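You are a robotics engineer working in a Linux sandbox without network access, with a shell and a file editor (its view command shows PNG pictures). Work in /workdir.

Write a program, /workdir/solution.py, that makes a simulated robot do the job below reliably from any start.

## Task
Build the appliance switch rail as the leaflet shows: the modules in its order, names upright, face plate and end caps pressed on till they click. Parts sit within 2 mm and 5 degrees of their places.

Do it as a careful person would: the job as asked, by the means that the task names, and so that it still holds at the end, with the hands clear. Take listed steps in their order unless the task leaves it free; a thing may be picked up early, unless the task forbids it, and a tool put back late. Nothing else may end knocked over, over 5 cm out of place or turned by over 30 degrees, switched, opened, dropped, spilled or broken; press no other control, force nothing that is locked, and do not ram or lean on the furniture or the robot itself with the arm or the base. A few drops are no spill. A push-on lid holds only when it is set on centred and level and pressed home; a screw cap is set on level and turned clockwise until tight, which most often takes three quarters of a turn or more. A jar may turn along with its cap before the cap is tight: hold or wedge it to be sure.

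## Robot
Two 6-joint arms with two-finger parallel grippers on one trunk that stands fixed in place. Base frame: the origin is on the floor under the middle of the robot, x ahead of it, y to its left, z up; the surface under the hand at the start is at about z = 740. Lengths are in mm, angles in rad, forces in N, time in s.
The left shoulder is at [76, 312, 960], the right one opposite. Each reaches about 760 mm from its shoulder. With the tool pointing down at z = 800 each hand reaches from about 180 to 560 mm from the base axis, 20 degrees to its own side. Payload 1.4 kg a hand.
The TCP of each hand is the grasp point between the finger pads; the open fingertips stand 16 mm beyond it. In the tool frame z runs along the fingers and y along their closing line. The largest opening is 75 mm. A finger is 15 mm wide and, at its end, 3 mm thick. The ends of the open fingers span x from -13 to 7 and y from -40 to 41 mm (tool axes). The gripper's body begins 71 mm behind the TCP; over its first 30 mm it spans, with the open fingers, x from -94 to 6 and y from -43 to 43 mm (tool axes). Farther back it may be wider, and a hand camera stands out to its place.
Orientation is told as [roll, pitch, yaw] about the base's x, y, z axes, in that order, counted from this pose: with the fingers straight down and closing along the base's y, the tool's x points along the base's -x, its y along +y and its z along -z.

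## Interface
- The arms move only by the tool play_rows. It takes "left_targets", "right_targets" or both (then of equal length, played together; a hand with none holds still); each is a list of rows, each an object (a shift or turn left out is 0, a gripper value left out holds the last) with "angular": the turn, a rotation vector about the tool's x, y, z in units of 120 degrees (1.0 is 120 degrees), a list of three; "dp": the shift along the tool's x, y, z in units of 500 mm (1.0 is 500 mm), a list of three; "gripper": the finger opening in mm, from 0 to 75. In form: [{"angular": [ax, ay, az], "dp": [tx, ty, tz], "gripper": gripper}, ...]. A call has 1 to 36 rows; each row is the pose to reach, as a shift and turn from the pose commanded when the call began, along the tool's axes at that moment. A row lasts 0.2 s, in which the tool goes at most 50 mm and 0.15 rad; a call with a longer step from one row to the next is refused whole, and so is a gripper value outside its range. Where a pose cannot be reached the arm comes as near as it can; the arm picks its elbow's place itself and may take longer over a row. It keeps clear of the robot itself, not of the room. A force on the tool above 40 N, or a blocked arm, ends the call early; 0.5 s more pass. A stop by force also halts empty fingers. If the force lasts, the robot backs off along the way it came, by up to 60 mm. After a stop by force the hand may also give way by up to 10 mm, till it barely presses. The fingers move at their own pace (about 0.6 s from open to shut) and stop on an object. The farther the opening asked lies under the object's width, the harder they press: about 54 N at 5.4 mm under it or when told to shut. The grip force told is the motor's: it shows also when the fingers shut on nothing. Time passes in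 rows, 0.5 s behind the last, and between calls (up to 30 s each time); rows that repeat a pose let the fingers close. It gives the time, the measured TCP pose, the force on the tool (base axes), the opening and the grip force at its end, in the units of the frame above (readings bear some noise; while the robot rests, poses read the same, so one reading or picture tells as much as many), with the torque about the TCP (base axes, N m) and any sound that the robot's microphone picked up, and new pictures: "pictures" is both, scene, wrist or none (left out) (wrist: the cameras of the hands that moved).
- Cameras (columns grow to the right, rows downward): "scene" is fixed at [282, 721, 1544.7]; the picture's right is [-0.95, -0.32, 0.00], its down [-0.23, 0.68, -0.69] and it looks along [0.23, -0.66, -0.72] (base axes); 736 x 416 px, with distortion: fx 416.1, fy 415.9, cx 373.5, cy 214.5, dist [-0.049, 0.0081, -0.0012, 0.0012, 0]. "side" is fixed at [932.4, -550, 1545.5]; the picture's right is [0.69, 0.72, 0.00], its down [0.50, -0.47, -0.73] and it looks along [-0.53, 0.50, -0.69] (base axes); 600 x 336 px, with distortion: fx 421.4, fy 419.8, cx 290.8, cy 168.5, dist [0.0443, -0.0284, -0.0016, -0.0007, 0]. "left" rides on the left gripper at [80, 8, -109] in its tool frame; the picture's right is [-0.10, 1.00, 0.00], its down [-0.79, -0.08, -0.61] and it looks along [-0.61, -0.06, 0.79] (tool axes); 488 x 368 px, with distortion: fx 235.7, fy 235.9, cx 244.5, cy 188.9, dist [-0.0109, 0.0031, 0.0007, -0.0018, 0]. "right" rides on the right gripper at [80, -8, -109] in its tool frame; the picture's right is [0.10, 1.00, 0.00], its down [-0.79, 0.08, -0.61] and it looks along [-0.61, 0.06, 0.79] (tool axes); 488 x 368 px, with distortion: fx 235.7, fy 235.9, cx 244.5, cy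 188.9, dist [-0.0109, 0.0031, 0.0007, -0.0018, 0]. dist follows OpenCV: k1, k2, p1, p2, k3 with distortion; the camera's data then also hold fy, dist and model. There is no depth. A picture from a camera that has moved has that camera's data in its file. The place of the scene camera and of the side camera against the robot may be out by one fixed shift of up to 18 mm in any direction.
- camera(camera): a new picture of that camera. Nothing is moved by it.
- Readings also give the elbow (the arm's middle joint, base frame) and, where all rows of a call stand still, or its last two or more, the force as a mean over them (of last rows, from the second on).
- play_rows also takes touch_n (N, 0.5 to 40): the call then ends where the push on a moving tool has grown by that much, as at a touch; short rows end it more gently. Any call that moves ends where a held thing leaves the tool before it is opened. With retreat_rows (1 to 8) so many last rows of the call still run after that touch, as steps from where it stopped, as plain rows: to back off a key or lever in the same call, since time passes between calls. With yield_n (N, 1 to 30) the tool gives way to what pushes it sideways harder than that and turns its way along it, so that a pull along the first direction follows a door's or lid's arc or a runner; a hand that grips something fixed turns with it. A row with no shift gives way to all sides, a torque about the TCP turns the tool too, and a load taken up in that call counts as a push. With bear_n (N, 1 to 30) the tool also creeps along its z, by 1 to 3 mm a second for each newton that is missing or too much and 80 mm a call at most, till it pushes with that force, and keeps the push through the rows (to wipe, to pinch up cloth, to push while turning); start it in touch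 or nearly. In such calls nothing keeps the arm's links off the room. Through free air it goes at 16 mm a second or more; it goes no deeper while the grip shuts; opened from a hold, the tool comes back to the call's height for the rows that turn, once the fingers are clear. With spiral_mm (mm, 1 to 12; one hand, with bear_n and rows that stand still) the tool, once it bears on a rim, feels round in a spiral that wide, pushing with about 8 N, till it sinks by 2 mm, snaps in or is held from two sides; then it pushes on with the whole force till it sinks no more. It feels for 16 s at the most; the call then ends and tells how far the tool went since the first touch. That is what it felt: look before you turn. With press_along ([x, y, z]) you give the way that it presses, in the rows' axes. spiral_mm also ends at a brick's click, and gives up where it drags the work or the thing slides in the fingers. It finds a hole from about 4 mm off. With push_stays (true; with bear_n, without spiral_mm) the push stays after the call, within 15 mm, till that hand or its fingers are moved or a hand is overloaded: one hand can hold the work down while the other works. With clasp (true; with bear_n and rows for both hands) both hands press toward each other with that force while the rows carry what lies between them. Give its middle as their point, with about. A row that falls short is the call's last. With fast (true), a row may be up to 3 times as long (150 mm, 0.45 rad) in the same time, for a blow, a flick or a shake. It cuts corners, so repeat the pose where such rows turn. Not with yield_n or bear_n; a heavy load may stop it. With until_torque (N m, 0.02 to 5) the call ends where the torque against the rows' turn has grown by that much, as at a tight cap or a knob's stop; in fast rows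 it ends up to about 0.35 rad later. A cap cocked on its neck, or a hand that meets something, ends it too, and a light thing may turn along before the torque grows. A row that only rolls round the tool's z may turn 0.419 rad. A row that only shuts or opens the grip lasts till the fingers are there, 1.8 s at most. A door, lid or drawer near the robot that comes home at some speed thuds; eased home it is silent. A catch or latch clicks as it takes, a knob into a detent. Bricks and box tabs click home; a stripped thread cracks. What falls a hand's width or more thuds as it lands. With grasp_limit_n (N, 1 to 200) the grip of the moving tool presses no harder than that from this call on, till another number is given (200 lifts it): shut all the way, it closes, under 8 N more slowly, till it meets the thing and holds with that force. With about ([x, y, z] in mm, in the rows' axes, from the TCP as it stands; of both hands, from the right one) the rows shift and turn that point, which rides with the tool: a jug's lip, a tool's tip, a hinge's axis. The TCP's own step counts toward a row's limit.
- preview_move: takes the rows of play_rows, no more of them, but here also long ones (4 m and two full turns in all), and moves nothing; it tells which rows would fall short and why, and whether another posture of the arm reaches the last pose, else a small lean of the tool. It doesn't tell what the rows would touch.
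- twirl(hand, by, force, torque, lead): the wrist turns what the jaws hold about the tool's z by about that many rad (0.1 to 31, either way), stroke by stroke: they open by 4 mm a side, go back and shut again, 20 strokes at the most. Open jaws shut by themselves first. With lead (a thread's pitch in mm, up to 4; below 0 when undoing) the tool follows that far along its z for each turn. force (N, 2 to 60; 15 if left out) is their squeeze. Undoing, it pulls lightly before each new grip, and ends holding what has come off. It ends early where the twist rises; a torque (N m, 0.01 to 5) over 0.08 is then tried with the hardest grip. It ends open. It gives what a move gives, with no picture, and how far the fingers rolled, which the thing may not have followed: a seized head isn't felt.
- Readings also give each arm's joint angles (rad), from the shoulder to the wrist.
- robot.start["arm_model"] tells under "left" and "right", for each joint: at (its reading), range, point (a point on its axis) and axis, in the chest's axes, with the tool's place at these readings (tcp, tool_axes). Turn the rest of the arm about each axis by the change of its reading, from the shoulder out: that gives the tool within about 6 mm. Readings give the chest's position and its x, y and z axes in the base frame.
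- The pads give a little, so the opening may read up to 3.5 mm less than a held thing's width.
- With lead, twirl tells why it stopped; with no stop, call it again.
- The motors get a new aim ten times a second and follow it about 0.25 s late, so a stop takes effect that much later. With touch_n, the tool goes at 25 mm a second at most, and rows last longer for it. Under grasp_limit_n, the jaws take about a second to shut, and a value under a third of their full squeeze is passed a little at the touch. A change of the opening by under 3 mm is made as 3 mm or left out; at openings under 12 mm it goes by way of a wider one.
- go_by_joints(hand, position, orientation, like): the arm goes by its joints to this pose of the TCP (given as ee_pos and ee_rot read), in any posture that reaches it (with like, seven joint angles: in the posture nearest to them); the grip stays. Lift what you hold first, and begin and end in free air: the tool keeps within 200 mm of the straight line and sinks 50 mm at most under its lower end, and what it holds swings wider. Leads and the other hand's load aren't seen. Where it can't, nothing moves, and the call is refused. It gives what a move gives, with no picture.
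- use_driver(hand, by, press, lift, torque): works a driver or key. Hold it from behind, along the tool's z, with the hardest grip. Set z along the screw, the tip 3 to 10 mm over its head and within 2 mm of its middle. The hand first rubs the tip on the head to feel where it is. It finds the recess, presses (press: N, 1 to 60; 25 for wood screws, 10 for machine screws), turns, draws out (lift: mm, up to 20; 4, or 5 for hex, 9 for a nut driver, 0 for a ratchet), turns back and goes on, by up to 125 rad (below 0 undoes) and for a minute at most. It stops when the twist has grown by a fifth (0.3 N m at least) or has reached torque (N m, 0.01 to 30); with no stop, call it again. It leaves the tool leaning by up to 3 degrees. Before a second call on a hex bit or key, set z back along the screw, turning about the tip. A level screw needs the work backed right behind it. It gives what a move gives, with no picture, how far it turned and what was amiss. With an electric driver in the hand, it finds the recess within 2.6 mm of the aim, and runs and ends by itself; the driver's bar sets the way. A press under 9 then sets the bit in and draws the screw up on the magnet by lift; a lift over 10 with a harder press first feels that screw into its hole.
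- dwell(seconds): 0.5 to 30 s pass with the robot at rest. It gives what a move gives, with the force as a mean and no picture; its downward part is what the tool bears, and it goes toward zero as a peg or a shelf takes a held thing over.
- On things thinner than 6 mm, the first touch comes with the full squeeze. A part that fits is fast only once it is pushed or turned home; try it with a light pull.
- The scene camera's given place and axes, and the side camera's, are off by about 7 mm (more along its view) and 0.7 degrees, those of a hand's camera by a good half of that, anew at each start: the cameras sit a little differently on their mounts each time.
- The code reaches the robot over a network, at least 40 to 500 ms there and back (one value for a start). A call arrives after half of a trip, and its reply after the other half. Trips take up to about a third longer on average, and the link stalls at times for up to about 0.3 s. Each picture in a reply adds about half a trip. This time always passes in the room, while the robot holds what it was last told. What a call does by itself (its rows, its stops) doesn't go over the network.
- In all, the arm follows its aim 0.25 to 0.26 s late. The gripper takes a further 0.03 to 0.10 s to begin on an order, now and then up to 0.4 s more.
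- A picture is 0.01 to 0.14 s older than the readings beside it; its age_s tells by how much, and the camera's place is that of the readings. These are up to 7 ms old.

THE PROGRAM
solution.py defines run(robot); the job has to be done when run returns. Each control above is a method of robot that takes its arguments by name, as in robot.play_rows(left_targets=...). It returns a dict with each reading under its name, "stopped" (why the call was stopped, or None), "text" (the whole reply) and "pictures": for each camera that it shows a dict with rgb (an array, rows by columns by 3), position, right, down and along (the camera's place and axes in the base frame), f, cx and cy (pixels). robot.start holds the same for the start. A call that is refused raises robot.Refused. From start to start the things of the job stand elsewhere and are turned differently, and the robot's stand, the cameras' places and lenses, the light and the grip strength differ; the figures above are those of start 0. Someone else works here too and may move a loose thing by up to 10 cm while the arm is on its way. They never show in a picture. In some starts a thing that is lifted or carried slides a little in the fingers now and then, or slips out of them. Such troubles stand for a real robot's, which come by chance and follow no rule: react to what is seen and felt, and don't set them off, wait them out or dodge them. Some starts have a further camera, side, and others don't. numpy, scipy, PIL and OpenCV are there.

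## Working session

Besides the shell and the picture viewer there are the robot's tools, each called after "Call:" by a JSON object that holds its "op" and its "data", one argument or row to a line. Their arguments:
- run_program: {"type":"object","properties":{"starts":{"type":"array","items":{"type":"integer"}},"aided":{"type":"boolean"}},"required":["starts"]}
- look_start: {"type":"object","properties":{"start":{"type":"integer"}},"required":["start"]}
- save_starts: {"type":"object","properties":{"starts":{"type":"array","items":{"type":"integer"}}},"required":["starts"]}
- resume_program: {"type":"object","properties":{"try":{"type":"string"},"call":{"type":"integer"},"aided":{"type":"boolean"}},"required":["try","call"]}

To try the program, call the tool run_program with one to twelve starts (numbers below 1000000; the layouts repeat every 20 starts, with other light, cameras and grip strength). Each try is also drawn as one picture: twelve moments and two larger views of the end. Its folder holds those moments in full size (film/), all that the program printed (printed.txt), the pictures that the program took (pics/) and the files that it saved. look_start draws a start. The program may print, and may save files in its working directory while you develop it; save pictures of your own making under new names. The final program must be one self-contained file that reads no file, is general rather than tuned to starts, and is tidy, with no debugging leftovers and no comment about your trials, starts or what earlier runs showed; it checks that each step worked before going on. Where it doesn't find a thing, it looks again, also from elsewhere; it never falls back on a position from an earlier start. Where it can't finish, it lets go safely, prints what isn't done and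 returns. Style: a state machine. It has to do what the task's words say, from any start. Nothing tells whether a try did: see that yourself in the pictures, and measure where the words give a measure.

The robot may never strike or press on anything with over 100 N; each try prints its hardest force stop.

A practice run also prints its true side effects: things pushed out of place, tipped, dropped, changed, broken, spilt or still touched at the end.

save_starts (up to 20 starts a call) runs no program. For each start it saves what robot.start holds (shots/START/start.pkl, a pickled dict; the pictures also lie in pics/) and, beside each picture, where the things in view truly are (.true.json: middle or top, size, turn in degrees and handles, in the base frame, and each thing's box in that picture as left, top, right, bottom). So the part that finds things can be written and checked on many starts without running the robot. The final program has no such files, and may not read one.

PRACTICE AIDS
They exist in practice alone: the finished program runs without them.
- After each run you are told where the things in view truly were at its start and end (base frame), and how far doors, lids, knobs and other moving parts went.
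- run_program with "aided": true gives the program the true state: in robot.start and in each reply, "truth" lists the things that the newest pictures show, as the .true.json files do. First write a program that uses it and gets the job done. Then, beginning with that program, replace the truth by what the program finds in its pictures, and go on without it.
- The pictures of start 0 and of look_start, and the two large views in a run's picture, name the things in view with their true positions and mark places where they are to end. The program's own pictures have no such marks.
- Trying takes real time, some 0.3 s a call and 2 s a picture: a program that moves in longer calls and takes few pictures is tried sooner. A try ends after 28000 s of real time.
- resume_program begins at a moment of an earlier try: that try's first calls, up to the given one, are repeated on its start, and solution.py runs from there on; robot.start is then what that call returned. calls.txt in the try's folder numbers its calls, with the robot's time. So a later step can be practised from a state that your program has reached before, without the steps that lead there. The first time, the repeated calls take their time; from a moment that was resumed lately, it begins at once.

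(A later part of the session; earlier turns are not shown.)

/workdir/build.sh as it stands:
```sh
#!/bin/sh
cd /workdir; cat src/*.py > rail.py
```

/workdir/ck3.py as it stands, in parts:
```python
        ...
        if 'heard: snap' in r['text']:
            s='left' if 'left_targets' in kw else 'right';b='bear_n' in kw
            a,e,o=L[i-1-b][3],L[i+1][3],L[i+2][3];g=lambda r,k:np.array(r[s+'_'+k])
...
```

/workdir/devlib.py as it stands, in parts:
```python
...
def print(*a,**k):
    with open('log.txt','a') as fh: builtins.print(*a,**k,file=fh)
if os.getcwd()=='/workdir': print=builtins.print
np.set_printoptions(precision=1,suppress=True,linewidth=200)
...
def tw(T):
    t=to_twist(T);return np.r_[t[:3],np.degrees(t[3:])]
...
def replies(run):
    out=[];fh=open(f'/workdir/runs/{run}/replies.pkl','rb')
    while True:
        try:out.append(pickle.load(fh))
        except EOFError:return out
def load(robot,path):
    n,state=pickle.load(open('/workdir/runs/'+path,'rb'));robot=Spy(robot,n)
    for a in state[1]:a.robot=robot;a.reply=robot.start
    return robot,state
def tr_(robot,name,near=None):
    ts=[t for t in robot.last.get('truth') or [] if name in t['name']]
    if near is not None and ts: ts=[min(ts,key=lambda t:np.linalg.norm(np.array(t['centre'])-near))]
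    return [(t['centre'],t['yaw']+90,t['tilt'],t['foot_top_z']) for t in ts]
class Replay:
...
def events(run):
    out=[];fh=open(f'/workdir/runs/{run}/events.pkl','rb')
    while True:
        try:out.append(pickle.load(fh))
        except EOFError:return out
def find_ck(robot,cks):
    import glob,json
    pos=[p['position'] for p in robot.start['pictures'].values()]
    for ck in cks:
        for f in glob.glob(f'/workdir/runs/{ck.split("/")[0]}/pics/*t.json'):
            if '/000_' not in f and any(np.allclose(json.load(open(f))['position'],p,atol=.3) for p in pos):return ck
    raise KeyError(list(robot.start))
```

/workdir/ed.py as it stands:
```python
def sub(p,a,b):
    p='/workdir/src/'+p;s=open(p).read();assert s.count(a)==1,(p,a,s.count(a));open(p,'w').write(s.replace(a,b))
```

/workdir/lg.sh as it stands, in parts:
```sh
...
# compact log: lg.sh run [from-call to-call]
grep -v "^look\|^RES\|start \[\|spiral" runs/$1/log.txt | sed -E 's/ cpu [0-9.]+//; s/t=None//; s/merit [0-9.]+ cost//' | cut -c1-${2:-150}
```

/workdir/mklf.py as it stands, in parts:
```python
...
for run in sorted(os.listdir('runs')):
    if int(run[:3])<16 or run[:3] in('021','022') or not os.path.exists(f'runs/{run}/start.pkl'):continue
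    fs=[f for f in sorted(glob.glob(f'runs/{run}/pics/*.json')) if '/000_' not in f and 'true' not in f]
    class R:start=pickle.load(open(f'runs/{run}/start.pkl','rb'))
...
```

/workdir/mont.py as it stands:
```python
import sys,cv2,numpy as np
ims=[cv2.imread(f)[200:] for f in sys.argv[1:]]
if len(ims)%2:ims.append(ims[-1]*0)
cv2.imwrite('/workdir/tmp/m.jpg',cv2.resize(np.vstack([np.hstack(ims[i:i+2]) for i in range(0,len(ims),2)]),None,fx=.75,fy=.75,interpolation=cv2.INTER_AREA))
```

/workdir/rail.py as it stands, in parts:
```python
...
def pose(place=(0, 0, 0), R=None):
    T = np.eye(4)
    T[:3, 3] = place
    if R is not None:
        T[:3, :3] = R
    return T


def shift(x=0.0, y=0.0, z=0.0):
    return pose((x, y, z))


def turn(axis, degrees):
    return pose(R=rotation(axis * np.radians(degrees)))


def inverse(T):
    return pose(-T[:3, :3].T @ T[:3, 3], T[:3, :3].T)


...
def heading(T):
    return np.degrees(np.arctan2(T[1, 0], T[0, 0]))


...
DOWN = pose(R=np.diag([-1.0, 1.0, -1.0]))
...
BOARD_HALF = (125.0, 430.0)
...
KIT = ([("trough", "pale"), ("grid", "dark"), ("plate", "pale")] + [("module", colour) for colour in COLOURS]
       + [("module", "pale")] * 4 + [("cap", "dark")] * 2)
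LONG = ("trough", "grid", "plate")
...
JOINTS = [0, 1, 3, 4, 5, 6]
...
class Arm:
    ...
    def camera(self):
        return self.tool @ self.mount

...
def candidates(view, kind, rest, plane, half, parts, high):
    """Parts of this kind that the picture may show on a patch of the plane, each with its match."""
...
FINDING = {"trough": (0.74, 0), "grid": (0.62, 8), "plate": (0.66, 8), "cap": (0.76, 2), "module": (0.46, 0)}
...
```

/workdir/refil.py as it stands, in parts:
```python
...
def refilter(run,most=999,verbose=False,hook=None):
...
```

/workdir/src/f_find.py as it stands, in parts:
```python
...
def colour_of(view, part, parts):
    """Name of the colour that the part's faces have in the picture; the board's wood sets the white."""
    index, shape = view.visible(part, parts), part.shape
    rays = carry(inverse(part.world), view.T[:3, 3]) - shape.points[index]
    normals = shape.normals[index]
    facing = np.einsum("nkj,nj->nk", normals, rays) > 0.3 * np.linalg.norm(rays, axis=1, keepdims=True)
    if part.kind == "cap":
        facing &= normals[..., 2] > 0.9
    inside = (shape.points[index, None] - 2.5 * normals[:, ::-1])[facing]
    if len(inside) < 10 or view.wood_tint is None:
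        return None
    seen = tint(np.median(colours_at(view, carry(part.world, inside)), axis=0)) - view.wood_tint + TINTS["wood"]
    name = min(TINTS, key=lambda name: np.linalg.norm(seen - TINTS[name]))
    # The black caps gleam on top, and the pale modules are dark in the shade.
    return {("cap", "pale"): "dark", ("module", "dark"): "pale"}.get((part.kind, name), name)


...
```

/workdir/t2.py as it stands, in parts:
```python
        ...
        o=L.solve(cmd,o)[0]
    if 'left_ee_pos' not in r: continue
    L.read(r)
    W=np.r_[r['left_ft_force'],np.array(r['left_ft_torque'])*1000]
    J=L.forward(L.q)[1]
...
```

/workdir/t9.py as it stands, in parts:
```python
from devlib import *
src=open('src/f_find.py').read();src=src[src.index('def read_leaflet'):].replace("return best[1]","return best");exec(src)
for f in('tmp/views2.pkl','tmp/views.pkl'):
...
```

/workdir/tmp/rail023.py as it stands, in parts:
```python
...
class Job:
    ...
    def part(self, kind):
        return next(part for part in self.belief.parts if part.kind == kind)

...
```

```bash
cd /workdir; cat > solution.py <<'E'
import sys;sys.path.insert(0,'/workdir')
from devlib import *
def run(robot):
    R=replies('032_start618')
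    r=robot.play_rows(left_targets=R[69][2]['left_targets'][:13])
    print(r['left_ee_pos'],r['left_ft_force'])
    r=robot.camera(camera='scene')
    print([(t['name'][:10],t['centre'],t['yaw'],t['tilt'],t['foot_top_z']) for t in r.get('truth') or [] if ('fuse' in t['name'] and 200<t['centre'][1]<330) or 'plate' in t['name']])
    r=robot.camera(camera='left')
E
```

```text
(no output)
```

Call:
{"op": "resume_program", "data": {
  "try": "032_start618",
  "call": 69,
  "aided": true
}}

```text
start 618: the program ran to its end; ended at 168 s after 3 calls; force stops 0; side effects: rail cover is still touched; picture: runs/034_start618/film.png
truly, at the start (base frame, mm): module grid middle [571.0, 45.0, 768.0], turned -90.0 degrees; red hob module middle [493.0, -225.0, 774.0], turned -90.0 degrees; white fuse module middle [493.0, 250.0, 774.0], turned -90.0 degrees; blue fridge module middle [568.0, 415.0, 774.0], turned -90.0 degrees; white fuse module middle [493.0, 380.0, 774.0], turned -90.0 degrees; yellow hood module middle [493.0, 315.0, 774.0], turned -90.0 degrees; white fuse module middle [568.0, -325.0, 774.0], turned -90.0 degrees; green washer module middle [493.0, -160.0, 774.0], turned -90.0 degrees; white fuse module middle [493.0, -290.0, 774.0], turned -90.0 degrees; face plate middle [656.0, 45.0, 767.0], turned -90.0 degrees; end cap middle [493.0, 445.0, 766.0], turned -90.0 degrees; end cap middle [493.0, -355.0, 766.0], turned -90.0 degrees
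truly, at the end (base frame, mm): module grid middle [571.0, 45.0, 768.0], turned -90.0 degrees; red hob module middle [493.0, -225.0, 774.0], turned -90.0 degrees; white fuse module middle [380.0, 281.0, 753.0], turned -18.0 degrees; blue fridge module middle [568.0, 415.0, 774.0], turned -90.0 degrees; white fuse module middle [493.0, 380.0, 774.0], turned -90.0 degrees; yellow hood module middle [493.0, 315.0, 774.0], turned -90.0 degrees; white fuse module middle [568.0, -325.0, 774.0], turned -90.0 degrees; green washer module middle [493.0, -160.0, 774.0], turned -90.0 degrees; white fuse module middle [493.0, -290.0, 774.0], turned -90.0 degrees; face plate middle [384.0, 216.0, 820.0], turned -89.0 degrees; end cap middle [493.0, 445.0, 766.0], turned -90.0 degrees; end cap middle [493.0, -355.0, 766.0], turned -90.0 degrees; aluminium trough middle [483.0, 56.0, 769.0], turned -90.0 degrees; switch kit board middle [568.0, 45.0, 751.0], turned -90.0 degrees
```

```bash
cd /workdir; cat runs/034_start618/log.txt | cut -c1-260; ls runs/034_start618/film runs/032_start618/film
```

```text
[376.9, 318.6, 825.7] [0.4, -0.9, -1.2]
[('white fuse', [380.0, 281.0, 753.0], -18.0, 86, [738.0, 767.0]), ('face plate', [384.0, 216.0, 819.0], -89.0, 2, [811.0, 828.0])]
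runs/032_start618/film:
00_0s.png
01_20s.png
02_43s.png
03_65s.png
04_90s.png
05_114s.png
06_137s.png
07_164s.png
08_197s.png
09_237s.png
10_285s.png
11_325s.png

runs/034_start618/film:
00_162s.png
01_162s.png
02_162s.png
03_167s.png
04_167s.png
05_167s.png
06_167s.png
07_167s.png
08_167s.png
09_168s.png
10_168s.png
11_168s.png
```

```bash
cd /workdir; cat sv4.py; echo ------; cat sv5.py; wc -l tmp/rl.txt; cat ed.py
```

```text
"""repeatability of the survey lock: several seeds, camera poses in the board frame"""
import sys
from refil import *
for run in sys.argv[2:]:
    res=[];sc=[]
    for seed in range(int(sys.argv[1])):
        rail.RANDOM=np.random.default_rng(seed);V=[]
        out=refilter(run,6,False,lambda n,job,v,parts:V.append(inverse(job.board.T)@v.T));res.append(V);sc.append([o['score'] for o in out])
    sc=np.array(sc);best=sc.argmax(0)
    # displacement of the point that the camera looks at
    def at(T):return T[:3,3]-T[:3,2]*T[2,3]/T[2,2]
    d=np.array([[np.linalg.norm(at(res[s][k])-at(res[best[k]][k])) for k in range(6)] for s in range(len(res))])
    print(run,'max dev',d.max(0),'n>3',(d>3).sum(0),'score min',np.round(sc.min(0)*100),'max',np.round(sc.max(0)*100),flush=True)
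------
"""offline survey: discover on the six recorded views"""
from refil import *
TRUE={'red':[(493,-225)],'pale':[(493,250),(493,380),(568,-325),(493,-290)],'blue':[(568,415)],'yellow':[(493,315)],'green':[(493,-160)],'cap':[(493,445),(493,-355)],'trough':[(484,45)],'grid':[(571,45)],'plate':[(656,45)]}
for run in sys.argv[1:]:
    V=[];J=[]
    refilter(run,6,False,lambda n,job,v,parts:(V.append(v),J.append(job)));job=J[0];t=time.process_time()
    ms={};en=Belief.enter
    def enter(s,p,c):ms[p]=p.match;en(s,p,c)
    Belief.enter=enter;job.discover(V,0,0,np.add(BOARD_HALF,10),False);Belief.enter=en
    bad=[]
    for p in job.others():
        L=inverse(job.board.T)@p.T;xy=L[:2,3]+(568,45);d=min(np.linalg.norm(xy-c) for c in TRUE[p.colour if p.kind=='module' else p.kind])
        if d>4.5 or abs(heading(L))>8:bad.append((p.name,xy.round(),round(heading(L))))
    print(run[9:],'missing',job.missing,'bad',bad,'gland',job.gland,'min',*['%s %.2f'%(k,min([m for p,m in ms.items() if p.kind==k],default=0)) for k in FINDING],'mistaken',[p.name for p in job.others() if job.mistaken(V[-1],p)],'cpu %.0f'%(time.process_time()-t),flush=True)
42 tmp/rl.txt
def sub(p,a,b):
    p='/workdir/src/'+p;s=open(p).read();assert s.count(a)==1,(p,a,s.count(a));open(p,'w').write(s.replace(a,b))
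```

```bash
cd /workdir; cat > sv7.py <<'E'
"""long parts: best true and best false candidate over the six survey views"""
from refil import *
TRUE={'trough':(484,45),'grid':(571,45),'plate':(656,45)}
for run in sys.argv[1:]:
    V=[];J=[]
    refilter(run,6,False,lambda n,job,v,parts:(V.append(v),J.append(job)));job=J[0];s=''
    others=[]
    for kind in LONG:
        good,bad=[],[]
        for v in V:
            for p in candidates(v,kind,np.eye(4),job.board.T@shift(0,0,FINDING[kind][1]),np.add(BOARD_HALF,10),others,1.5 if FINDING[kind][1] else .3):
                L=inverse(job.board.T)@p.T;xy=L[:2,3]+(568,45)
                ok=np.linalg.norm(xy-TRUE[kind])<5 and abs(heading(L))<3
                (good if ok else bad).append((round(p.match,2),p.colour,xy.round().tolist(),p))
        good.sort(key=lambda e:-e[0]);bad.sort(key=lambda e:-e[0])
        want=dict(KIT)[kind]
        g=[e for e in good if e[1]==want];b=[e for e in bad if e[1]==want]
        s+=f' {kind} true {[float(e[0]) for e in g[:2]]} wrongcol {[(float(e[0]),e[1]) for e in good if e[1]!=want][:1]} false {[(float(e[0]),e[2]) for e in b[:1]]} |'
        if good:others.append(good[0][3])
    print(run[9:],s,flush=True)
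E
python3 sv7.py 032_start618; python3 mont.py runs/032_start618/o008.jpg runs/032_start618/o016.jpg
```

```text
618  trough true [0.64] wrongcol [(0.79, 'dark')] false [(0.54, [637.0, 74.0])] | grid true [0.84, 0.79] wrongcol [] false [(0.49, [647.0, 44.0])] | plate true [0.78, 0.74] wrongcol [(0.65, 'dark')] false [(0.56, [655.0, 72.0])] |
```

View /workdir/tmp/m.jpg

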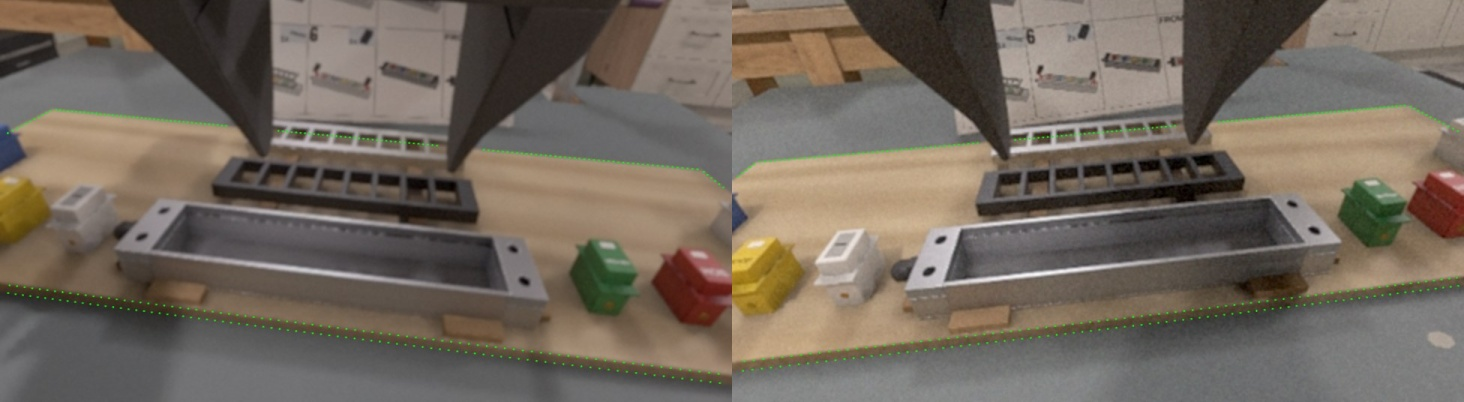

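```bash
cd /workdir; python3 - <<'E'
from ed import sub
sub('f_find.py','''    # The black caps gleam on top, and the pale modules are dark in the shade.
    return {("cap", "pale"): "dark", ("module", "dark"): "pale"}.get((part.kind, name), name)''','''    # The black caps gleam on top; the pale modules and the trough's inside are dark in the shade.
    return {("cap", "pale"): "dark", ("module", "dark"): "pale", ("trough", "dark"): "pale"}.get((part.kind, name), name)''')
E
./build.sh; ls -d runs/030_* runs/032_* | sed 's/runs\///' >> tmp/rl.txt; wc -l tmp/rl.txt
export OMP_NUM_THREADS=1 OPENBLAS_NUM_THREADS=1
(python3 sv7.py $(head -33 tmp/rl.txt) > tmp/a.txt 2>&1 &  python3 sv7.py $(tail -n +34 tmp/rl.txt) > tmp/b.txt 2>&1; wait); cat tmp/a.txt tmp/b.txt | sed -E 's/wrongcol \[\]//g; s/, \[[-0-9., ]+\]//g; s/[][()]//g; s/ +/ /g; s/0\./\./g; s/true //g; s/false/F/g; s/wrongcol/W/g' | cut -c1-130
```

```text
66 tmp/rl.txt
100 trough .86, .74 F .72 | grid .78, .59 F .46 | plate .74, .74 F .59 |
101 trough .92, .83 F .65 | grid .89, .82 F .65 | plate .81, .79 F .61 |
102 trough .91, .9 F .75 | grid .87, .87 F .54 | plate .89, .87 W .71, 'dark' F .59 |
103 trough .91, .88 F .67 | grid .9, .89 F .55 | plate .85, .83 W .8, 'dark' F .61 |
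104 trough .94, .91 F .69 | grid .89, .88 F .5 | plate .85, .79 F .61 |
113 trough .88, .81 F .66 | grid .84, .73 F .56 | plate .78, .75 W .6, 'dark' F .6 |
307 trough .92, .9 F .68 | grid .87, .87 F .54 | plate .85, .81 W .74, 'dark' F .59 |
308 trough .91, .9 F .62 | grid .89, .84 F .48 | plate .79, .78 F .58 |
309 trough .84, .75 F .59 | grid .75, .63 F .53 | plate .73, .72 W .52, 'dark' F .57 |
310 trough .93, .88 F .64 | grid .89, .87 F .51 | plate .84, .8 W .69, 'dark' F .59 |
311 trough .94, .94 F .76 | grid .91, .91 F .59 | plate .9, .86 F .64 |
312 trough .93, .8 F .64 | grid .9, .75 F .65 | plate .82, .8 F .58 |
314 trough .82, .8 F .63 | grid .9, .78 F .53 | plate .83, .81 F .61 |
315 trough .93, .91 F .66 | grid .9, .89 F .6 | plate .84, .79 F .59 |
316 trough .91, .9 F .62 | grid .84, .8 F .58 | plate .83, .81 F .56 |
317 trough .88, .88 F .66 | grid .9, .87 F .67 | plate .86, .83 F .62 |
318 trough .84, .78 F .65 | grid .74, .69 F .64 | plate .8, .77 W .73, 'dark' F .61 |
319 trough .94, .89 F .65 | grid .9, .88 F .47 | plate .82, .75 F .66 |
400 trough .91, .83 F .66 | grid .9, .87 F .48 | plate .84, .75 F .66 |
401 trough .9, .85 F .65 | grid .89, .78 F .49 | plate .78, .78 F .6 |
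402 trough .87, .85 F .65 | grid .82, .81 F .5 | plate .81, .8 W .67, 'dark' F .6 |
403 trough .83, .82 F .79 | grid .82, .73 F .5 | plate .78, .77 F .6 |
404 trough .94, .91 F .7 | grid .92, .89 F .52 | plate .85, .84 F .63 |
405 trough .91, .9 F .66 | grid .86, .85 F .5 | plate .84, .83 F .64 |
406 trough .94, .93 F .85 | grid .9, .89 F .54 | plate .86, .85 F .7 |
407 trough .88, .84 F .63 | grid .83, .77 F .59 | plate .78, .75 F .62 |
408 trough .91, .91 F .65 | grid .86, .82 F .59 | plate .78, .78 F .62 |
409 trough .92, .87 F .65 | grid .93, .88 F .51 | plate .83, .81 W .63, 'dark' F .61 |
410 trough .87, .72 F .64 | grid .88, .82 F .55 | plate .86, .83 W .76, 'dark' F .65 |
411 trough .92, .91 F .65 | grid .89, .86 F .5 | plate .86, .83 F .59 |
412 trough .89, .88 F .62 | grid .89, .83 F .7 | plate .87, .81 F .59 |
413 trough .91, .9 F .65 | grid .9, .86 F .51 | plate .89, .81 W .74, 'dark' F .6 |
414 trough .89, .79 F .65 | grid .92, .85 F .51 | plate .87, .83 F .62 |
415 trough .88, .78 F .65 | grid .9, .85 F .5 | plate .87, .86 W .63, 'dark' F .64 |
416 trough .94, .78 F .65 | grid .9, .89 F .6 | plate .85, .78 F .55 |
417 trough .91, .86 F .63 | grid .9, .89 F .53 | plate .84, .82 W .73, 'dark' F .61 |
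418 trough .91, .83 F .65 | grid .91, .88 F .56 | plate .81, .75 W .79, 'dark' F .61 |
419 trough .89, .87 F .64 | grid .89, .87 F .64 | plate .82, .76 F .71 |
420 trough .87, .82 F .76 | grid .84, .83 F .58 | plate .84, .82 F .67 |
421 trough .95, .93 F .66 | grid .92, .89 F .83 | plate .88, .86 F .64 |
422 trough .81, .72 F .63 | grid .83, .81 F .47 | plate .8, .8 F .6 |
423 trough .95, .86 F .68 | grid .91, .85 F .52 | plate .89, .85 W .81, 'dark' F .65 |
601 trough .93, .91 F .68 | grid .93, .91 F .68 | plate .87, .85 F .66 |
602 trough .85, .83 F .62 | grid .84, .83 F .54 | plate .83, .8 F .6 |
603 trough .85, .68 F .69 | grid .89, .87 F .64 | plate .88, .84 F .63 |
604 trough .9, .89 F .67 | grid .88, .86 F .63 | plate .86, .82 W .71, 'dark' F .61 |
605 trough .94, .91 F .68 | grid .9, .89 F .58 | plate .87, .86 F .61 |
606 trough .94, .9 F .76 | grid .88, .86 F .49 | plate .86, .85 F .67 |
607 trough .93, .81 F .65 | grid .89, .83 F .5 | plate .89, .81 F .61 |
608 trough .91, .76 F .61 | grid .9, .88 F .56 | plate .86, .72 F .54 |
609 trough .94, .91 F .66 | grid .89, .89 F .56 | plate .81, .81 W .69, 'dark' F .58 |
610 trough .91, .89 F .67 | grid .85, .74 F .57 | plate .8, .79 F .58 |
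611 trough .9, .87 F .6 | grid .89, .88 F .53 | plate .83, .82 F .61 |
616 trough .95, .84 F .66 | grid .87, .84 F .51 | plate .88, .74 F .59 |
612 trough .91, .76 F .64 | grid .88, .77 F .76 | plate .84, .78 F .59 |
613 trough .9, .88 F .64 | grid .85, .75 F .8 | plate .83, .79 F .58 |
614 trough .89, .82 F .65 | grid .91, .85 F .48 | plate .86, .83 W .79, 'dark' F .61 |
615 trough .92, .86 F .65 | grid .9, .89 F .5 | plate .76, .75 F .59 |
617 trough .92, .88 F .66 | grid .93, .9 F .56 | plate .88, .86 F .74 |
618 trough .86, .78 F .65 | grid .83, .79 F .51 | plate .78, .71 W .67, 'dark' F .57 |
619 trough .81, .8 F .48 | grid .76, .6 F .54 | plate .75, .69 F .56 |
620 trough .86, .85 F .63 | grid .88, .79 F .53 | plate .81, .8 F .69 |
7721 trough .92, .9 F .64 | grid .89, .88 F .7 | plate .87, .85 W .79, 'dark' F .65 |
7736 trough .9, .87 F .71 | grid .86, .8 F .49 | plate .83, .79 F .53 |
7742 trough .91, .88 F .64 | grid .88, .86 F .54 | plate .85, .84 F .6 |
7753 trough .86, .84 F .65 | grid .81, .74 F .44 | plate .86, .82 F .59 |
```

```bash
cd /workdir; for s in 7721 7736 7753; do echo "=== $s"; grep -B7 -A1 "TROUBLE.*into place" runs/032_start$s/log.txt | sed -E 's/ (fuse|red|green|blue|yellow|cap|board):[0-9]+\/[0-9.]+//g; s/ cpu.*//' | cut -c1-150; done
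```

```text
=== 7721
## fit call 175 t=307.5 fuse
look 177 left corr [-7.6 15.8 -7.6 -2.  -1.1  0.6] trough:147/0.97 grid:180/0.86 plate:91/0.70
look 179 left corr [  8.  -10.5   6.2   1.8   1.1  -0.5] trough:176/0.97 grid:170/0.89 plate:169/0.82
look 181 left corr [-0.5  0.3  0.7 -0.1 -0.  -0.1] trough:141/0.99 grid:193/0.94 plate:146/0.78
look 183 left corr [ 0.2 -0.1  0.6  0.   0.   0. ] trough:175/0.95 grid:170/0.88 plate:170/0.84
look 185 left corr [-0.3 -0.  -0.7  0.  -0.   0. ] trough:138/0.99 grid:178/0.96 plate:144/0.81
## recover call 185 t=None fuse
   TROUBLE the left hand doesn't get into place with the fuse
   off [ 7.6 -6.  40.8 -9.1 -6.6 -0.4] latched False open 29.0
--
   after [-0.4  0.1  0.2 -0.1 -0.1  0.1] 247 0.96
## press call 269 t=None face plate
look 272 left corr [-0.4 -0.4 -1.1 -0.  -0.   0. ] plate:155/0.92
look 274 left corr [-0.1  0.7 -0.3  0.  -0.   0.1] plate:147/0.88
look 276 left corr [ 0.1 -0.6  1.2  0.1  0.1 -0.1] plate:145/0.86
look 278 left corr [ 0.1  0.2 -0.  -0.  -0.  -0. ] plate:161/0.85
## recover call 278 t=None face plate
   TROUBLE the left hand doesn't get into place with the face plate
   after [-0.4  0.2  0.3 -0.1 -0.1  0.1] 161 0.85
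=== 7736
## pick call 191 t=None fuse
look 193 right corr [ 0.1 -1.6 -2.1  0.1 -0.4  0.2]
look 195 right corr [-1.5  0.3  0.8 -0.1 -0.1 -0.2]
look 197 right corr [ 0.3 -0.3  0.3  0.  -0.   0. ]
look 199 right corr [ 1.7  0.4  0.1 -0.   0.   0.1]
look 201 right corr [-1.9 -0.1 -0.5 -0.  -0.1 -0.1]
## recover call 201 t=None fuse
   TROUBLE the right hand doesn't get into place with the fuse
## choose call 203 t=381.7 fuse
=== 7753
## fit call 244 t=483.2 face plate
look 246 left corr [ 1.7 -1.   0.   0.2  0.   0.2] trough:39/0.62 plate:456/0.82 grid:69/0.97
look 248 left corr [ 0.  -0.1  0.3  0.   0.1 -0.1] plate:458/0.90
look 250 left corr [0.2 0.  0.3 0.  0.  0. ] plate:460/0.88
look 252 left corr [-0.7 -0.2  0.1  0.   0.   0.1] plate:458/0.88
look 254 left corr [ 0.8  0.3 -0.  -0.   0.  -0.1] plate:458/0.91
## recover call 254 t=None face plate
   TROUBLE the left hand doesn't get into place with the face plate
   off [-4.   2.3 16.7  0.3 -7.5  0.1] latched False open 53.6
```

```bash
cd /workdir; for r in 032_start612 030_start608 030_start605 032_start619 032_start7742; do echo "=== $r"; grep -B4 -A1 "TROUBLE.*go in" runs/$r/log.txt | sed -E 's/ (fuse|red|green|blue|yellow|board):[0-9]+\/[0-9.]+//g; s/ cpu.*//' | grep -v "^##\|^--" | cut -c1-150; done;  for r in runs/032_*; do echo "$r: $(grep 'heard' $r/log.txt | sed -E 's/ +\[call ([0-9]+) \] heard: ([a-z ,]+)\[+[^,]*,[^,]*,([^]]*)\]+ *(bear)?/\1 \2[\3]\4;/' | tr -d '\n')"; done
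```

```text
=== 032_start612
look 235 left corr [-0.1 -0.   0.1  0.   0.  -0. ] plate:528/0.90
look 237 left corr [-0.1 -0.  -0.1 -0.1  0.  -0. ] plate:529/0.91
look 239 left corr [ 2.  -2.9 -0.1 -0.2  0.1 -0.2] plate:356/0.98
   TROUBLE the face plate didn't go in
   off [ 0.8  0.6  7.9 -0.3 -1.1  0.1] latched False open 53.6
look 248 left corr [ 0.   0.2 -0.6 -0.1 -0.  -0. ] plate:528/0.90
look 250 left corr [ 0.3 -0.3  0.1  0.1 -0.   0. ] plate:528/0.91
look 252 left corr [ 1.3 -1.3  0.1 -0.2  0.  -0.3] plate:324/0.97
   TROUBLE the face plate didn't go in
   off [ 0.7 -0.4  7.8 -0.2 -0.9  0.1] latched False open 53.6
=== 030_start608
look 227 left corr [-0.1  0.1  0.3  0.   0.1  0. ] plate:506/0.89
look 229 left corr [-0.3 -0.1 -0.1 -0.   0.   0. ] plate:506/0.91
look 231 left corr [ 1.  -1.3 -0.5 -0.2 -0.1 -0.1] plate:323/0.97
   TROUBLE the face plate didn't go in
   off [ 0.9  0.6  7.9 -0.4 -0.8  0.1] latched False open 53.5
=== 030_start605
look 252 left corr [ 0.1 -1.4  1.2 -0.2  0.2  0.1] trough:91/0.84 plate:126/1.00 cap:78/0.92
look 254 left corr [ 0.9  0.3  0.1 -0.1 -0.  -0.1] trough:55/0.69 plate:111/1.00 cap:78/1.00
look 257 left corr [ 0.4 -0.3  0.5  0.1  0.1 -0.1] trough:59/0.75 plate:94/1.00 cap:78/0.99
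   TROUBLE the end cap didn't go in
   off [-5.2 -0.9  8.9  0.5  0.8 -0. ] latched False open 53.1
=== 032_start619
look 244 left corr [ 0.6 -1.3  1.3 -0.3  0.3  0.2] trough:91/0.80 plate:135/0.94 cap:78/0.88
look 246 left corr [ 0.9  0.4  0.1 -0.1 -0.1 -0.1] trough:63/0.78 plate:131/0.87 cap:78/0.92
look 249 left corr [ 0.3 -0.1  0.8  0.2  0.1  0. ] trough:61/0.64 plate:90/0.96 cap:78/0.94
   TROUBLE the end cap didn't go in
   off [-8.1 -2.5  8.1 -0.1  1.3 -0. ] latched False open 52.9
=== 032_start7742
look 246 left corr [ 0.  -0.2 -0.3 -0.   0.  -0. ] trough:76/0.91 plate:169/0.96 cap:74/1.00
look 248 left corr [-0.1  0.2 -0.2 -0.  -0.   0. ] trough:63/0.83 plate:184/0.95 cap:74/0.97
look 251 left corr [ 0.6 -0.   0.5  0.1  0.   0. ] trough:55/0.85 plate:91/1.00 cap:74/1.00
   TROUBLE the end cap didn't go in
   off [-6.7  4.5  9.3  1.5  1.   0.1] latched False open 52.8
runs/032_start612: 269 snap [ 26.5]bear;296 snap [ 19.9];319 snap [ 22.9];
runs/032_start613: 250 snap [ 19.6];274 snap [ 21.7];301 snap [ 21.4];
runs/032_start614: 243 snap [ 20.7];269 snap [ 23.0];298 snap [ 20.5];
runs/032_start615: 237 snap [ 27.4]bear;266 snap [ 20.9];291 snap [ 21.7];
runs/032_start617: 257 snap [ 21.2];283 snap [ 22.0];306 snap [ 22.5];
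runs/032_start618: 
runs/032_start619: 229 snap [ 27.2]bear;266 snap [ 21.7];291 snap [ 20.8];
runs/032_start620: 218 snap [ 20.8];240 snap [ 22.6];265 snap [ 22.1];
runs/032_start7721: 288 snap [ 25.5]bear;317 snap [ 21.0];342 snap [ 21.7];
runs/032_start7736: 246 snap [ 21.0];268 snap [ 22.0];291 snap [ 22.8];
runs/032_start7742: 229 snap [ 27.8]bear;266 snap [ 22.1];289 snap [ 22.8];
runs/032_start7753: 274 snap [ 21.9];298 snap [ 22.5];321 snap [ 22.2];
```

```bash
cd /workdir; R=runs/032_start7721; sed -n '/## choose call 1[45][0-9]/,/## choose call 19[0-9]/p' $R/log.txt | sed -E 's/ cpu.*//' | cut -c1-200 | head -50;  python3 mont.py $R/o174.jpg $R/o177.jpg $R/o179.jpg $R/o185.jpg
```

```text
## choose call 154 t=None fuse
   plan fuse left merit 0.85 cost 0.000 at [487.7 247.6 752.4   0.    0.1   1.2] 
## pick call 154 t=None fuse
look 156 left corr [-0.1  0.7 -1.7 -0.2 -0.1 -0.2] board:91/0.86 trough:228/0.78 grid:135/1.00 plate:629/0.97 blue:46/0.89 fuse:77/0.99 red:102/0.88 fuse:142/0.10
## recover call 156 t=None fuse
   TROUBLE the fuse isn't where it was
## choose call 158 t=283.8 fuse
## search call 158 t=283.8 fuse
look 160 left corr [-0.4 -0.6  1.3  0.6 -0.3 -0.1] board:264/0.96 trough:274/0.86 grid:180/0.91 plate:308/1.00 cap:120/0.91 blue:76/0.89 fuse:78/0.96 red:98/0.87 yellow:100/0.89
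   missing [] gland 1 [('trough', [483.0, 45.0, 753.0, -0.0], 0.86), ('face plate', [388.0, 215.0, 741.0, 0.0], 1.0), ('end cap', [493.0, -354.0, 756.0, -1.0], 0.0), ('end cap', [493.0, 445.0, 755.0, 
## choose call 160 t=None fuse
   plan fuse left merit 0.75 cost 0.000 at [589.6 237.  751.9   0.    0.   -1.1] 
## pick call 160 t=None fuse
look 162 left corr [ 2.4 -8.8  4.9  0.5  0.5  0.1] board:63/0.95 trough:109/0.92 grid:25/0.56 plate:573/0.80 fuse:142/0.92
look 164 left corr [-1.3  3.  -2.9 -0.2 -0.1  0.1] board:55/0.93 trough:120/0.96 grid:35/0.71 plate:458/0.84 red:30/0.87 fuse:142/0.86
look 166 left corr [  2.8 -10.    5.8   1.    0.2  -0.3] board:62/0.95 trough:105/0.94 grid:23/0.78 plate:549/0.79 fuse:136/0.93
look 168 left corr [-2.7  6.4 -3.8 -0.7 -0.2  0.2] board:51/1.00 trough:131/0.92 grid:38/0.82 plate:432/0.84 red:43/0.86 fuse:142/0.89
look 170 left corr [-1.   4.9 -2.2 -0.4 -0.1  0.1] board:54/0.83 trough:122/0.95 grid:35/0.89 plate:447/0.83 red:31/0.74 fuse:142/0.90
look 172 left corr [ 0.3 -1.1 -2.1 -0.2  0.   0.1] board:53/0.96 trough:103/0.88 grid:22/0.91 plate:441/0.88 fuse:137/0.89
look 174 left corr [ 1.5 -1.4  0.2 -0.   0.1 -0. ] board:53/0.94 trough:101/0.82 grid:22/0.95 plate:433/0.85 fuse:136/0.88
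## fit call 175 t=307.5 fuse
look 177 left corr [-7.6 15.8 -7.6 -2.  -1.1  0.6] board:124/0.96 trough:147/0.97 grid:180/0.86 plate:91/0.70 cap:64/1.00 green:29/0.66 blue:85/0.94 fuse:56/1.00 fuse:144/0.94 yellow:102/0.82 fuse:102
look 179 left corr [  8.  -10.5   6.2   1.8   1.1  -0.5] board:126/0.94 trough:176/0.97 grid:170/0.89 plate:169/0.82 green:62/0.81 blue:83/0.90 fuse:85/0.94 red:36/0.97 fuse:22/1.00 fuse:84/0.74
look 181 left corr [-0.5  0.3  0.7 -0.1 -0.  -0.1] board:130/0.97 trough:141/0.99 grid:193/0.94 plate:146/0.78 green:45/0.93 blue:83/0.96 fuse:84/0.94 red:24/1.00 fuse:76/1.00 fuse:102/0.93
look 183 left corr [ 0.2 -0.1  0.6  0.   0.   0. ] board:130/0.95 trough:175/0.95 grid:170/0.88 plate:170/0.84 green:52/0.79 blue:83/0.93 fuse:85/0.94 red:36/1.00 fuse:22/1.00 fuse:86/0.80
look 185 left corr [-0.3 -0.  -0.7  0.  -0.   0. ] board:132/0.94 trough:138/0.99 grid:178/0.96 plate:144/0.81 green:46/0.96 blue:83/0.94 fuse:84/0.94 red:24/1.00 fuse:83/0.78 fuse:102/0.92
## recover call 185 t=None fuse
   TROUBLE the left hand doesn't get into place with the fuse
   off [ 7.6 -6.  40.8 -9.1 -6.6 -0.4] latched False open 29.0
## choose call 186 t=323.1 fuse
## fit call 186 t=323.1 fuse
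look 188 left corr [ 0.3  0.4 -0.5 -0.1  0.  -0.1] board:142/0.94 trough:162/0.98 grid:178/0.89 plate:139/0.83 green:23/1.00 blue:85/0.96 fuse:85/0.95 red:19/1.00 fuse:76/0.89 yellow:18/0.28 fuse:102/
look 190 left corr [-0.4 -0.1 -0.3  0.   0.   0. ] board:134/0.96 trough:150/0.97 grid:174/0.87 plate:160/0.81 green:56/0.79 blue:82/0.94 fuse:85/0.94 red:31/1.00 fuse:33/1.00 fuse:101/0.89
look 192 left corr [ 0.  -0.6  1.1  0.1  0.  -0. ] board:131/0.95 trough:138/0.99 grid:189/0.91 plate:147/0.76 green:46/0.93 blue:83/0.95 fuse:84/0.93 red:24/1.00 fuse:82/0.85 fuse:102/0.85
look 194 left corr [ 0.2  0.3  0.3  0.  -0.  -0. ] board:134/0.94 trough:150/0.99 grid:173/0.87 plate:164/0.80 green:59/0.86 blue:82/0.93 fuse:85/0.94 red:32/1.00 fuse:30/1.00 fuse:93/0.89
look 196 left corr [-0.6 -0.1 -0.9 -0.  -0.   0.1] board:135/0.96 trough:150/0.95 grid:175/0.90 plate:160/0.82 green:58/0.86 blue:82/0.96 fuse:85/0.94 red:28/1.00 fuse:36/0.94 fuse:102/0.91
look 198 left corr [ 0.4 -0.2  0.5 -0.1  0.1 -0. ] board:60/0.92 trough:120/0.97 grid:132/1.00 plate:189/0.78 green:78/0.91 blue:84/0.92 fuse:101/0.94 red:41/1.00 yellow:28/0.89 fuse:39/1.00
## release call 198 t=None fuse
   off [-0.3  1.   1.5  0.5 -0.   0.2] latched False open 29.0
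look 201 left corr [-0.3  0.3  1.3  0.  -0.1  0.1] board:101/0.97 trough:233/0.94 grid:293/0.89 plate:174/0.72 green:103/0.96 blue:84/0.95 fuse:101/0.96 red:46/1.00 yellow:80/0.97 fuse:82/0.99
   after [-0.1  0.1  0.  -0.  -0.1  0.2] 82 0.99
## choose call 201 t=None fuse
   plan fuse right merit 0.70 cost 0.125 at [ 493.3 -291.7  752.4   -0.2   -0.    -0.1] 
## pick call 201 t=None fuse
look 204 right corr [-0.1 -0.3 -1.9  0.1 -0.3 -0.1] board:105/0.95 trough:257/0.90 grid:300/0.62 plate:509/0.55 cap:42/1.00 green:103/0.85 blue:28/1.00 fuse:17/1.00 fuse:143/0.97 yellow:81/0.99 fuse:1
look 206 right corr [-0.3 -0.1  0.   0.1 -0.  -0.1] board:90/0.89 trough:163/0.83 grid:66/0.92 plate:68/0.56 cap:105/0.91 fuse:135/0.91 fuse:160/0.93
## fit call 207 t=356.8 fuse
look 209 right corr [ 0.8  0.7  1.2 -0.1  0.3  0.1] board:161/0.96 trough:110/0.85 grid:175/0.98 plate:527/0.83 cap:88/1.00 green:118/0.88 fuse:100/0.90 yellow:34/0.79
look 211 right corr [ 0.1 -0.4 -0.1  0.1 -0.   0. ] board:161/0.94 trough:128/0.73 grid:173/0.99 plate:468/0.80 cap:84/0.99 green:119/0.82 fuse:25/1.00 red:51/0.67 fuse:87/0.89
look 213 right corr [-0.8 -0.1  1.4  0.1  0.1 -0.1] board:108/0.95 trough:74/0.84 grid:217/0.91 plate:196/0.87 green:114/0.75 blue:55/0.78 fuse:56/1.00 red:57/0.81 fuse:36/1.00 yellow:33/1.00 fuse:40/
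```

View /workdir/tmp/m.jpg

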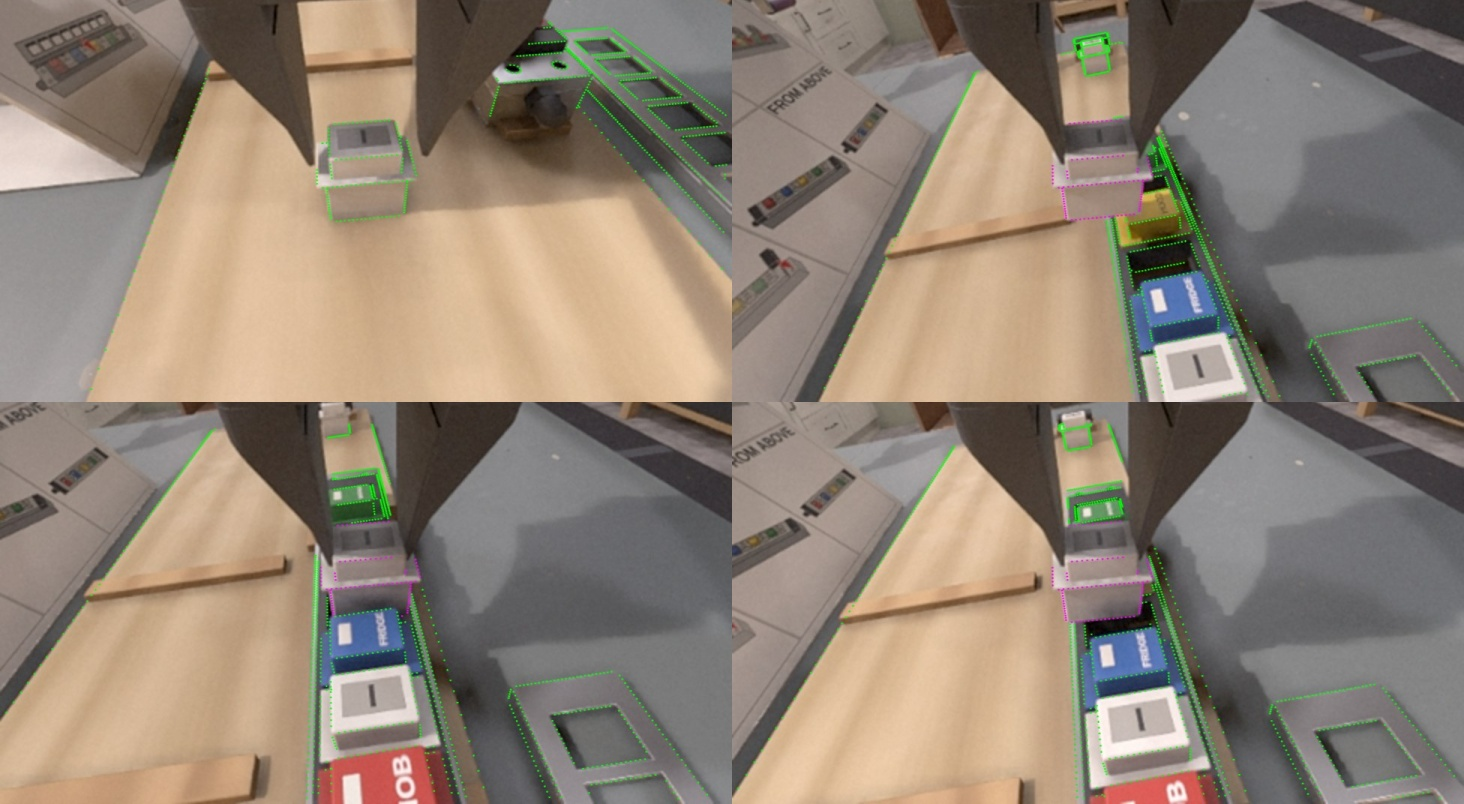

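```bash
cd /workdir; python3 - <<'E'
from devlib import *
np.set_printoptions(precision=3,suppress=True,linewidth=200)
for n,k,kw,r in replies('032_start7721'):
    if 157<=n<=190 and k!='camera':print(n,k[:4],len(kw.get('left_targets',[])),r.get('left_ee_pos'),r.get('left_ft_force'),np.array(r['left_joint angles'])[JOINTS])
for e in events('032_start7721'):
    if e[0]=='look' and 158<=e[1]<=190:print(e[1],'slack',e[2][2][0].round(3),'load',e[2][3])
n,job=pickle.load(open('runs/032_start7721/ck186.pkl','rb'));a=job.arms[0];print(a.error,a.sag,a.lag)
n,job=pickle.load(open('runs/032_start7721/ck154.pkl','rb'));a=job.arms[0];print(a.error,a.sag,a.lag)
E
grep "left corr" runs/032_start7721/log.txt | awk '{gsub(/[][]/," "); if (sqrt($5*$5+$6*$6+$7*$7)>4.5) printf "%s(%s %s %s) ",$2,$5,$6,$7}'
```

```text
157 play 3 [492.9, 243.9, 844.1] [-1.4, 0.6, -0.1] [ 0.164  0.611  1.559  0.826  1.405 -1.408]
158 play 6 [492.7, 244.8, 883.5] [-0.3, -0.2, -1.8] [ 0.162  0.565  1.468  0.962  1.403 -1.412]
159 play 17 [452.0, 242.5, 892.9] [0.8, 0.7, 0.5] [0.15  0.351 1.761 0.667 1.613 0.119]
161 play 19 [592.0, 233.3, 844.5] [-6.5, 0.5, -1.1] [ 0.155  1.096  0.688  1.22   1.41  -1.466]
163 play 4 [601.3, 232.2, 839.6] [2.9, -0.3, 0.2] [ 0.154  1.061  0.778  1.108  1.405 -1.464]
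165 play 4 [599.5, 232.9, 839.2] [-5.3, 0.8, 0.2] [ 0.154  1.148  0.607  1.241  1.408 -1.464]
167 play 4 [609.0, 227.1, 846.4] [5.6, 0.3, 0.7] [ 0.162  1.093  0.696  1.14   1.408 -1.461]
169 play 4 [601.3, 231.8, 839.6] [0.5, -0.8, -0.2] [ 0.155  1.047  0.808  1.084  1.408 -1.464]
171 play 5 [598.0, 233.6, 813.2] [-4.2, 0.8, -0.5] [ 0.152  1.138  0.728  1.133  1.407 -1.464]
173 play 4 [599.3, 230.8, 810.4] [-3.5, 0.2, 0.4] [ 0.155  1.162  0.691  1.15   1.403 -1.463]
175 play 3 [600.4, 230.1, 810.8] [2.2, -0.3, 0.0] [ 0.157  1.168  0.679  1.154  1.403 -1.457]
176 play 12 [491.1, 44.5, 886.8] [3.3, -1.3, -0.1] [ 0.534  0.665  1.328  0.77   1.344 -1.059]
178 play 6 [475.2, 48.6, 856.2] [1.5, -0.2, 5.6] [ 0.55   0.667  1.442  0.693  1.361 -1.038]
180 play 4 [486.5, 46.2, 866.1] [-1.4, 1.0, 0.2] [ 0.543  0.663  1.415  0.681  1.363 -1.049]
182 play 4 [477.3, 51.4, 859.2] [1.4, -1.8, -0.5] [ 0.543  0.658  1.443  0.693  1.358 -1.054]
184 play 4 [485.9, 46.6, 867.7] [-1.7, 1.0, -0.6] [ 0.541  0.66   1.415  0.686  1.36  -1.049]
186 play 6 [485.5, 47.0, 907.4] [1.1, 0.0, -1.1] [ 0.541  0.623  1.312  0.824  1.358 -1.047]
187 play 4 [479.5, 46.5, 876.9] [1.6, 0.5, 0.6] [ 0.546  0.649  1.388  0.749  1.354 -1.051]
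189 play 5 [480.9, 48.6, 860.5] [-0.2, 0.1, 0.2] [ 0.541  0.661  1.435  0.684  1.354 -1.052]
160 slack -0.003 load [-0.002  0.     0.     0.     0.     0.   ]
162 slack -0.003 load [-0.001  0.016 -0.031  0.014  0.    -0.002]
164 slack -0.003 load [ 0.    -0.007  0.008 -0.005  0.     0.   ]
166 slack -0.003 load [0.    0.002 0.    0.    0.    0.   ]
168 slack 0.003 load [ 0.    -0.013  0.028 -0.015  0.     0.   ]
170 slack -0.003 load [-0.003  0.     0.     0.    -0.001  0.   ]
172 slack -0.003 load [-0.     0.006 -0.006  0.003 -0.     0.   ]
174 slack -0.002 load [0. 0. 0. 0. 0. 0.]
177 slack 0.003 load [ 0.001 -0.01   0.026 -0.013 -0.     0.002]
179 slack 0.003 load [ 0.     0.     0.012 -0.002  0.     0.   ]
181 slack -0.003 load [ 0.  0.  0.  0. -0.  0.]
183 slack -0.003 load [-0.001  0.     0.     0.    -0.002  0.   ]
185 slack -0.003 load [-0.001  0.     0.     0.    -0.003  0.   ]
188 slack 0.001 load [0. 0. 0. 0. 0. 0.]
190 slack -0.003 load [-0.001  0.     0.001 -0.007  0.    -0.001]
[-0.007  0.007 -0.007  0.112 -0.01   0.025 -0.017 -0.046  0.12  -0.034  0.005  0.001 48.543 -3.824 -0.844  1.16  -0.211  1.508  0.002  0.001 -0.001  1.258  0.074  0.192 -0.     0.003  0.001] [ 0.002  0.     0.001 -0.     0.     0.   ] [0.003 0.017 0.012 0.008 0.004 0.004]
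[-0.005  0.004  0.004  0.104 -0.01   0.026 -0.018  0.046 -0.004 -0.005  0.005 -0.    50.809 -3.149 -2.876  0.217 -0.548 -1.867  0.001  0.001 -0.001  0.191  0.092  0.604 -0.002  0.003  0.001] [ 0.003 -0.003 -0.002 -0.002 -0.001  0.003] [0.003 0.011 0.007 0.007 0.005 0.006]
12(-9.1 -2.1 19.1) 14(-2.1 -2.2 -3.8) 16(-6.7 4.2 -0.) 72(3.5 5. -1.2) 140(-3. 1.9 -2.8) 162(2.4 -8.8 4.9) 166(2.8 -10. 5.8) 168(-2.7 6.4 -3.8) 170(-1. 4.9 -2.2) 177(-7.6 15.8 -7.6) 179(8. -10.5 6.2) 294(-4.3 2. -2.1) 
```

```bash
cd /workdir; cat > mv1.py <<'E'
"""how far does the arm move between the last reading and the picture?"""
from devlib import *
import glob,json,sys
def cam(d):
    u,_,vt=np.linalg.svd(np.array([d['right'],d['down'],d['along']]).T);return pose(d['position'],u@vt)
def rd(r,s):
    roll,pitch,yaw=np.degrees(r[s+'_ee_rot']);return pose(r[s+'_ee_pos'])@turn(Z,yaw)@turn(Y,pitch)@turn(X,roll)@DOWN
alld=[]
for run in sys.argv[1:]:
    st=pickle.load(open(f'runs/{run}/start.pkl','rb'));M={s:inverse(rd(st,s))@cam(st['pictures'][s]) for s in('left','right')}
    pics=[f for f in sorted(glob.glob(f'runs/{run}/pics/*.json'),key=lambda f:int(f.split('/')[-1].split('_')[0])) if '/000_' not in f and 'true' not in f]
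    last=st;out=[];ds=[]
    for n,k,kw,r in replies(run):
        if k=='camera':
            d=json.load(open(pics.pop(0)));s=kw['camera']
            if s in M:
                t=tw(inverse(rd(last,s))@cam(d)@inverse(M[s]));ds.append(np.linalg.norm(t[:3]))
                if ds[-1]>1.5:out.append(f'{n}:{t[:3]}')
        else:last=r
    alld+=ds
    print(run,'median %.2f p90 %.2f'%(np.median(ds),np.percentile(ds,90)),*out[:9])
print(np.percentile(alld,[50,90,97,99,100]))
E
python3 mv1.py 032_start7721 032_start7736 032_start7753 032_start612 032_start618 030_start608; python3 -c "
from devlib import *
R=replies('032_start7721');print([r for r in R if r[0]==177][0][3])"
```

```text
032_start7721 median 1.11 p90 1.45 83:[ 0.9  1.2 -0.1] 86:[ 0.6  1.4 -0.6] 99:[1.1 1.  0.4] 113:[ 1.   1.2 -0.3] 156:[1.  1.1 0.1] 162:[ 0.2  3.  -1. ] 166:[ 1.4 -0.4  1.5] 168:[ 1.1 -0.8  1.5] 303:[ 0.8  1.3 -0. ]
032_start7736 median 1.04 p90 1.56 88:[-1.4  0.7 -0.1] 90:[-1.5  0.5 -0.2] 92:[-1.5  0.5 -0.2] 96:[-1.6  0.5 -0.2] 105:[-1.7  0.6  0.3] 108:[-1.5  0.5  0.1] 112:[-1.5  0.5  0.2] 117:[-1.5  0.3  0. ] 121:[-1.6  0.3 -0.1]
032_start7753 median 1.11 p90 1.41 137:[ 1.5 -0.1 -0. ] 175:[ 1.5 -0.1 -0.4] 185:[ 1.5 -0.1 -0.2] 217:[-0.4  1.5 -0.7] 222:[0.3 1.7 0.6]
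032_start612 median 0.99 p90 1.30 93:[-1.3 -0.1 -0.9] 108:[-1.5 -0.  -0.4] 284:[-1.5  0.1 -0.4]
032_start618 median 0.47 p90 0.84 54:[5.5 0.5 1.1]
030_start608 median 0.96 p90 1.27
[1.  1.4 1.6 1.7 5.6]
{'stopped': None, 'text': 'taken', 'taken': ''}
```

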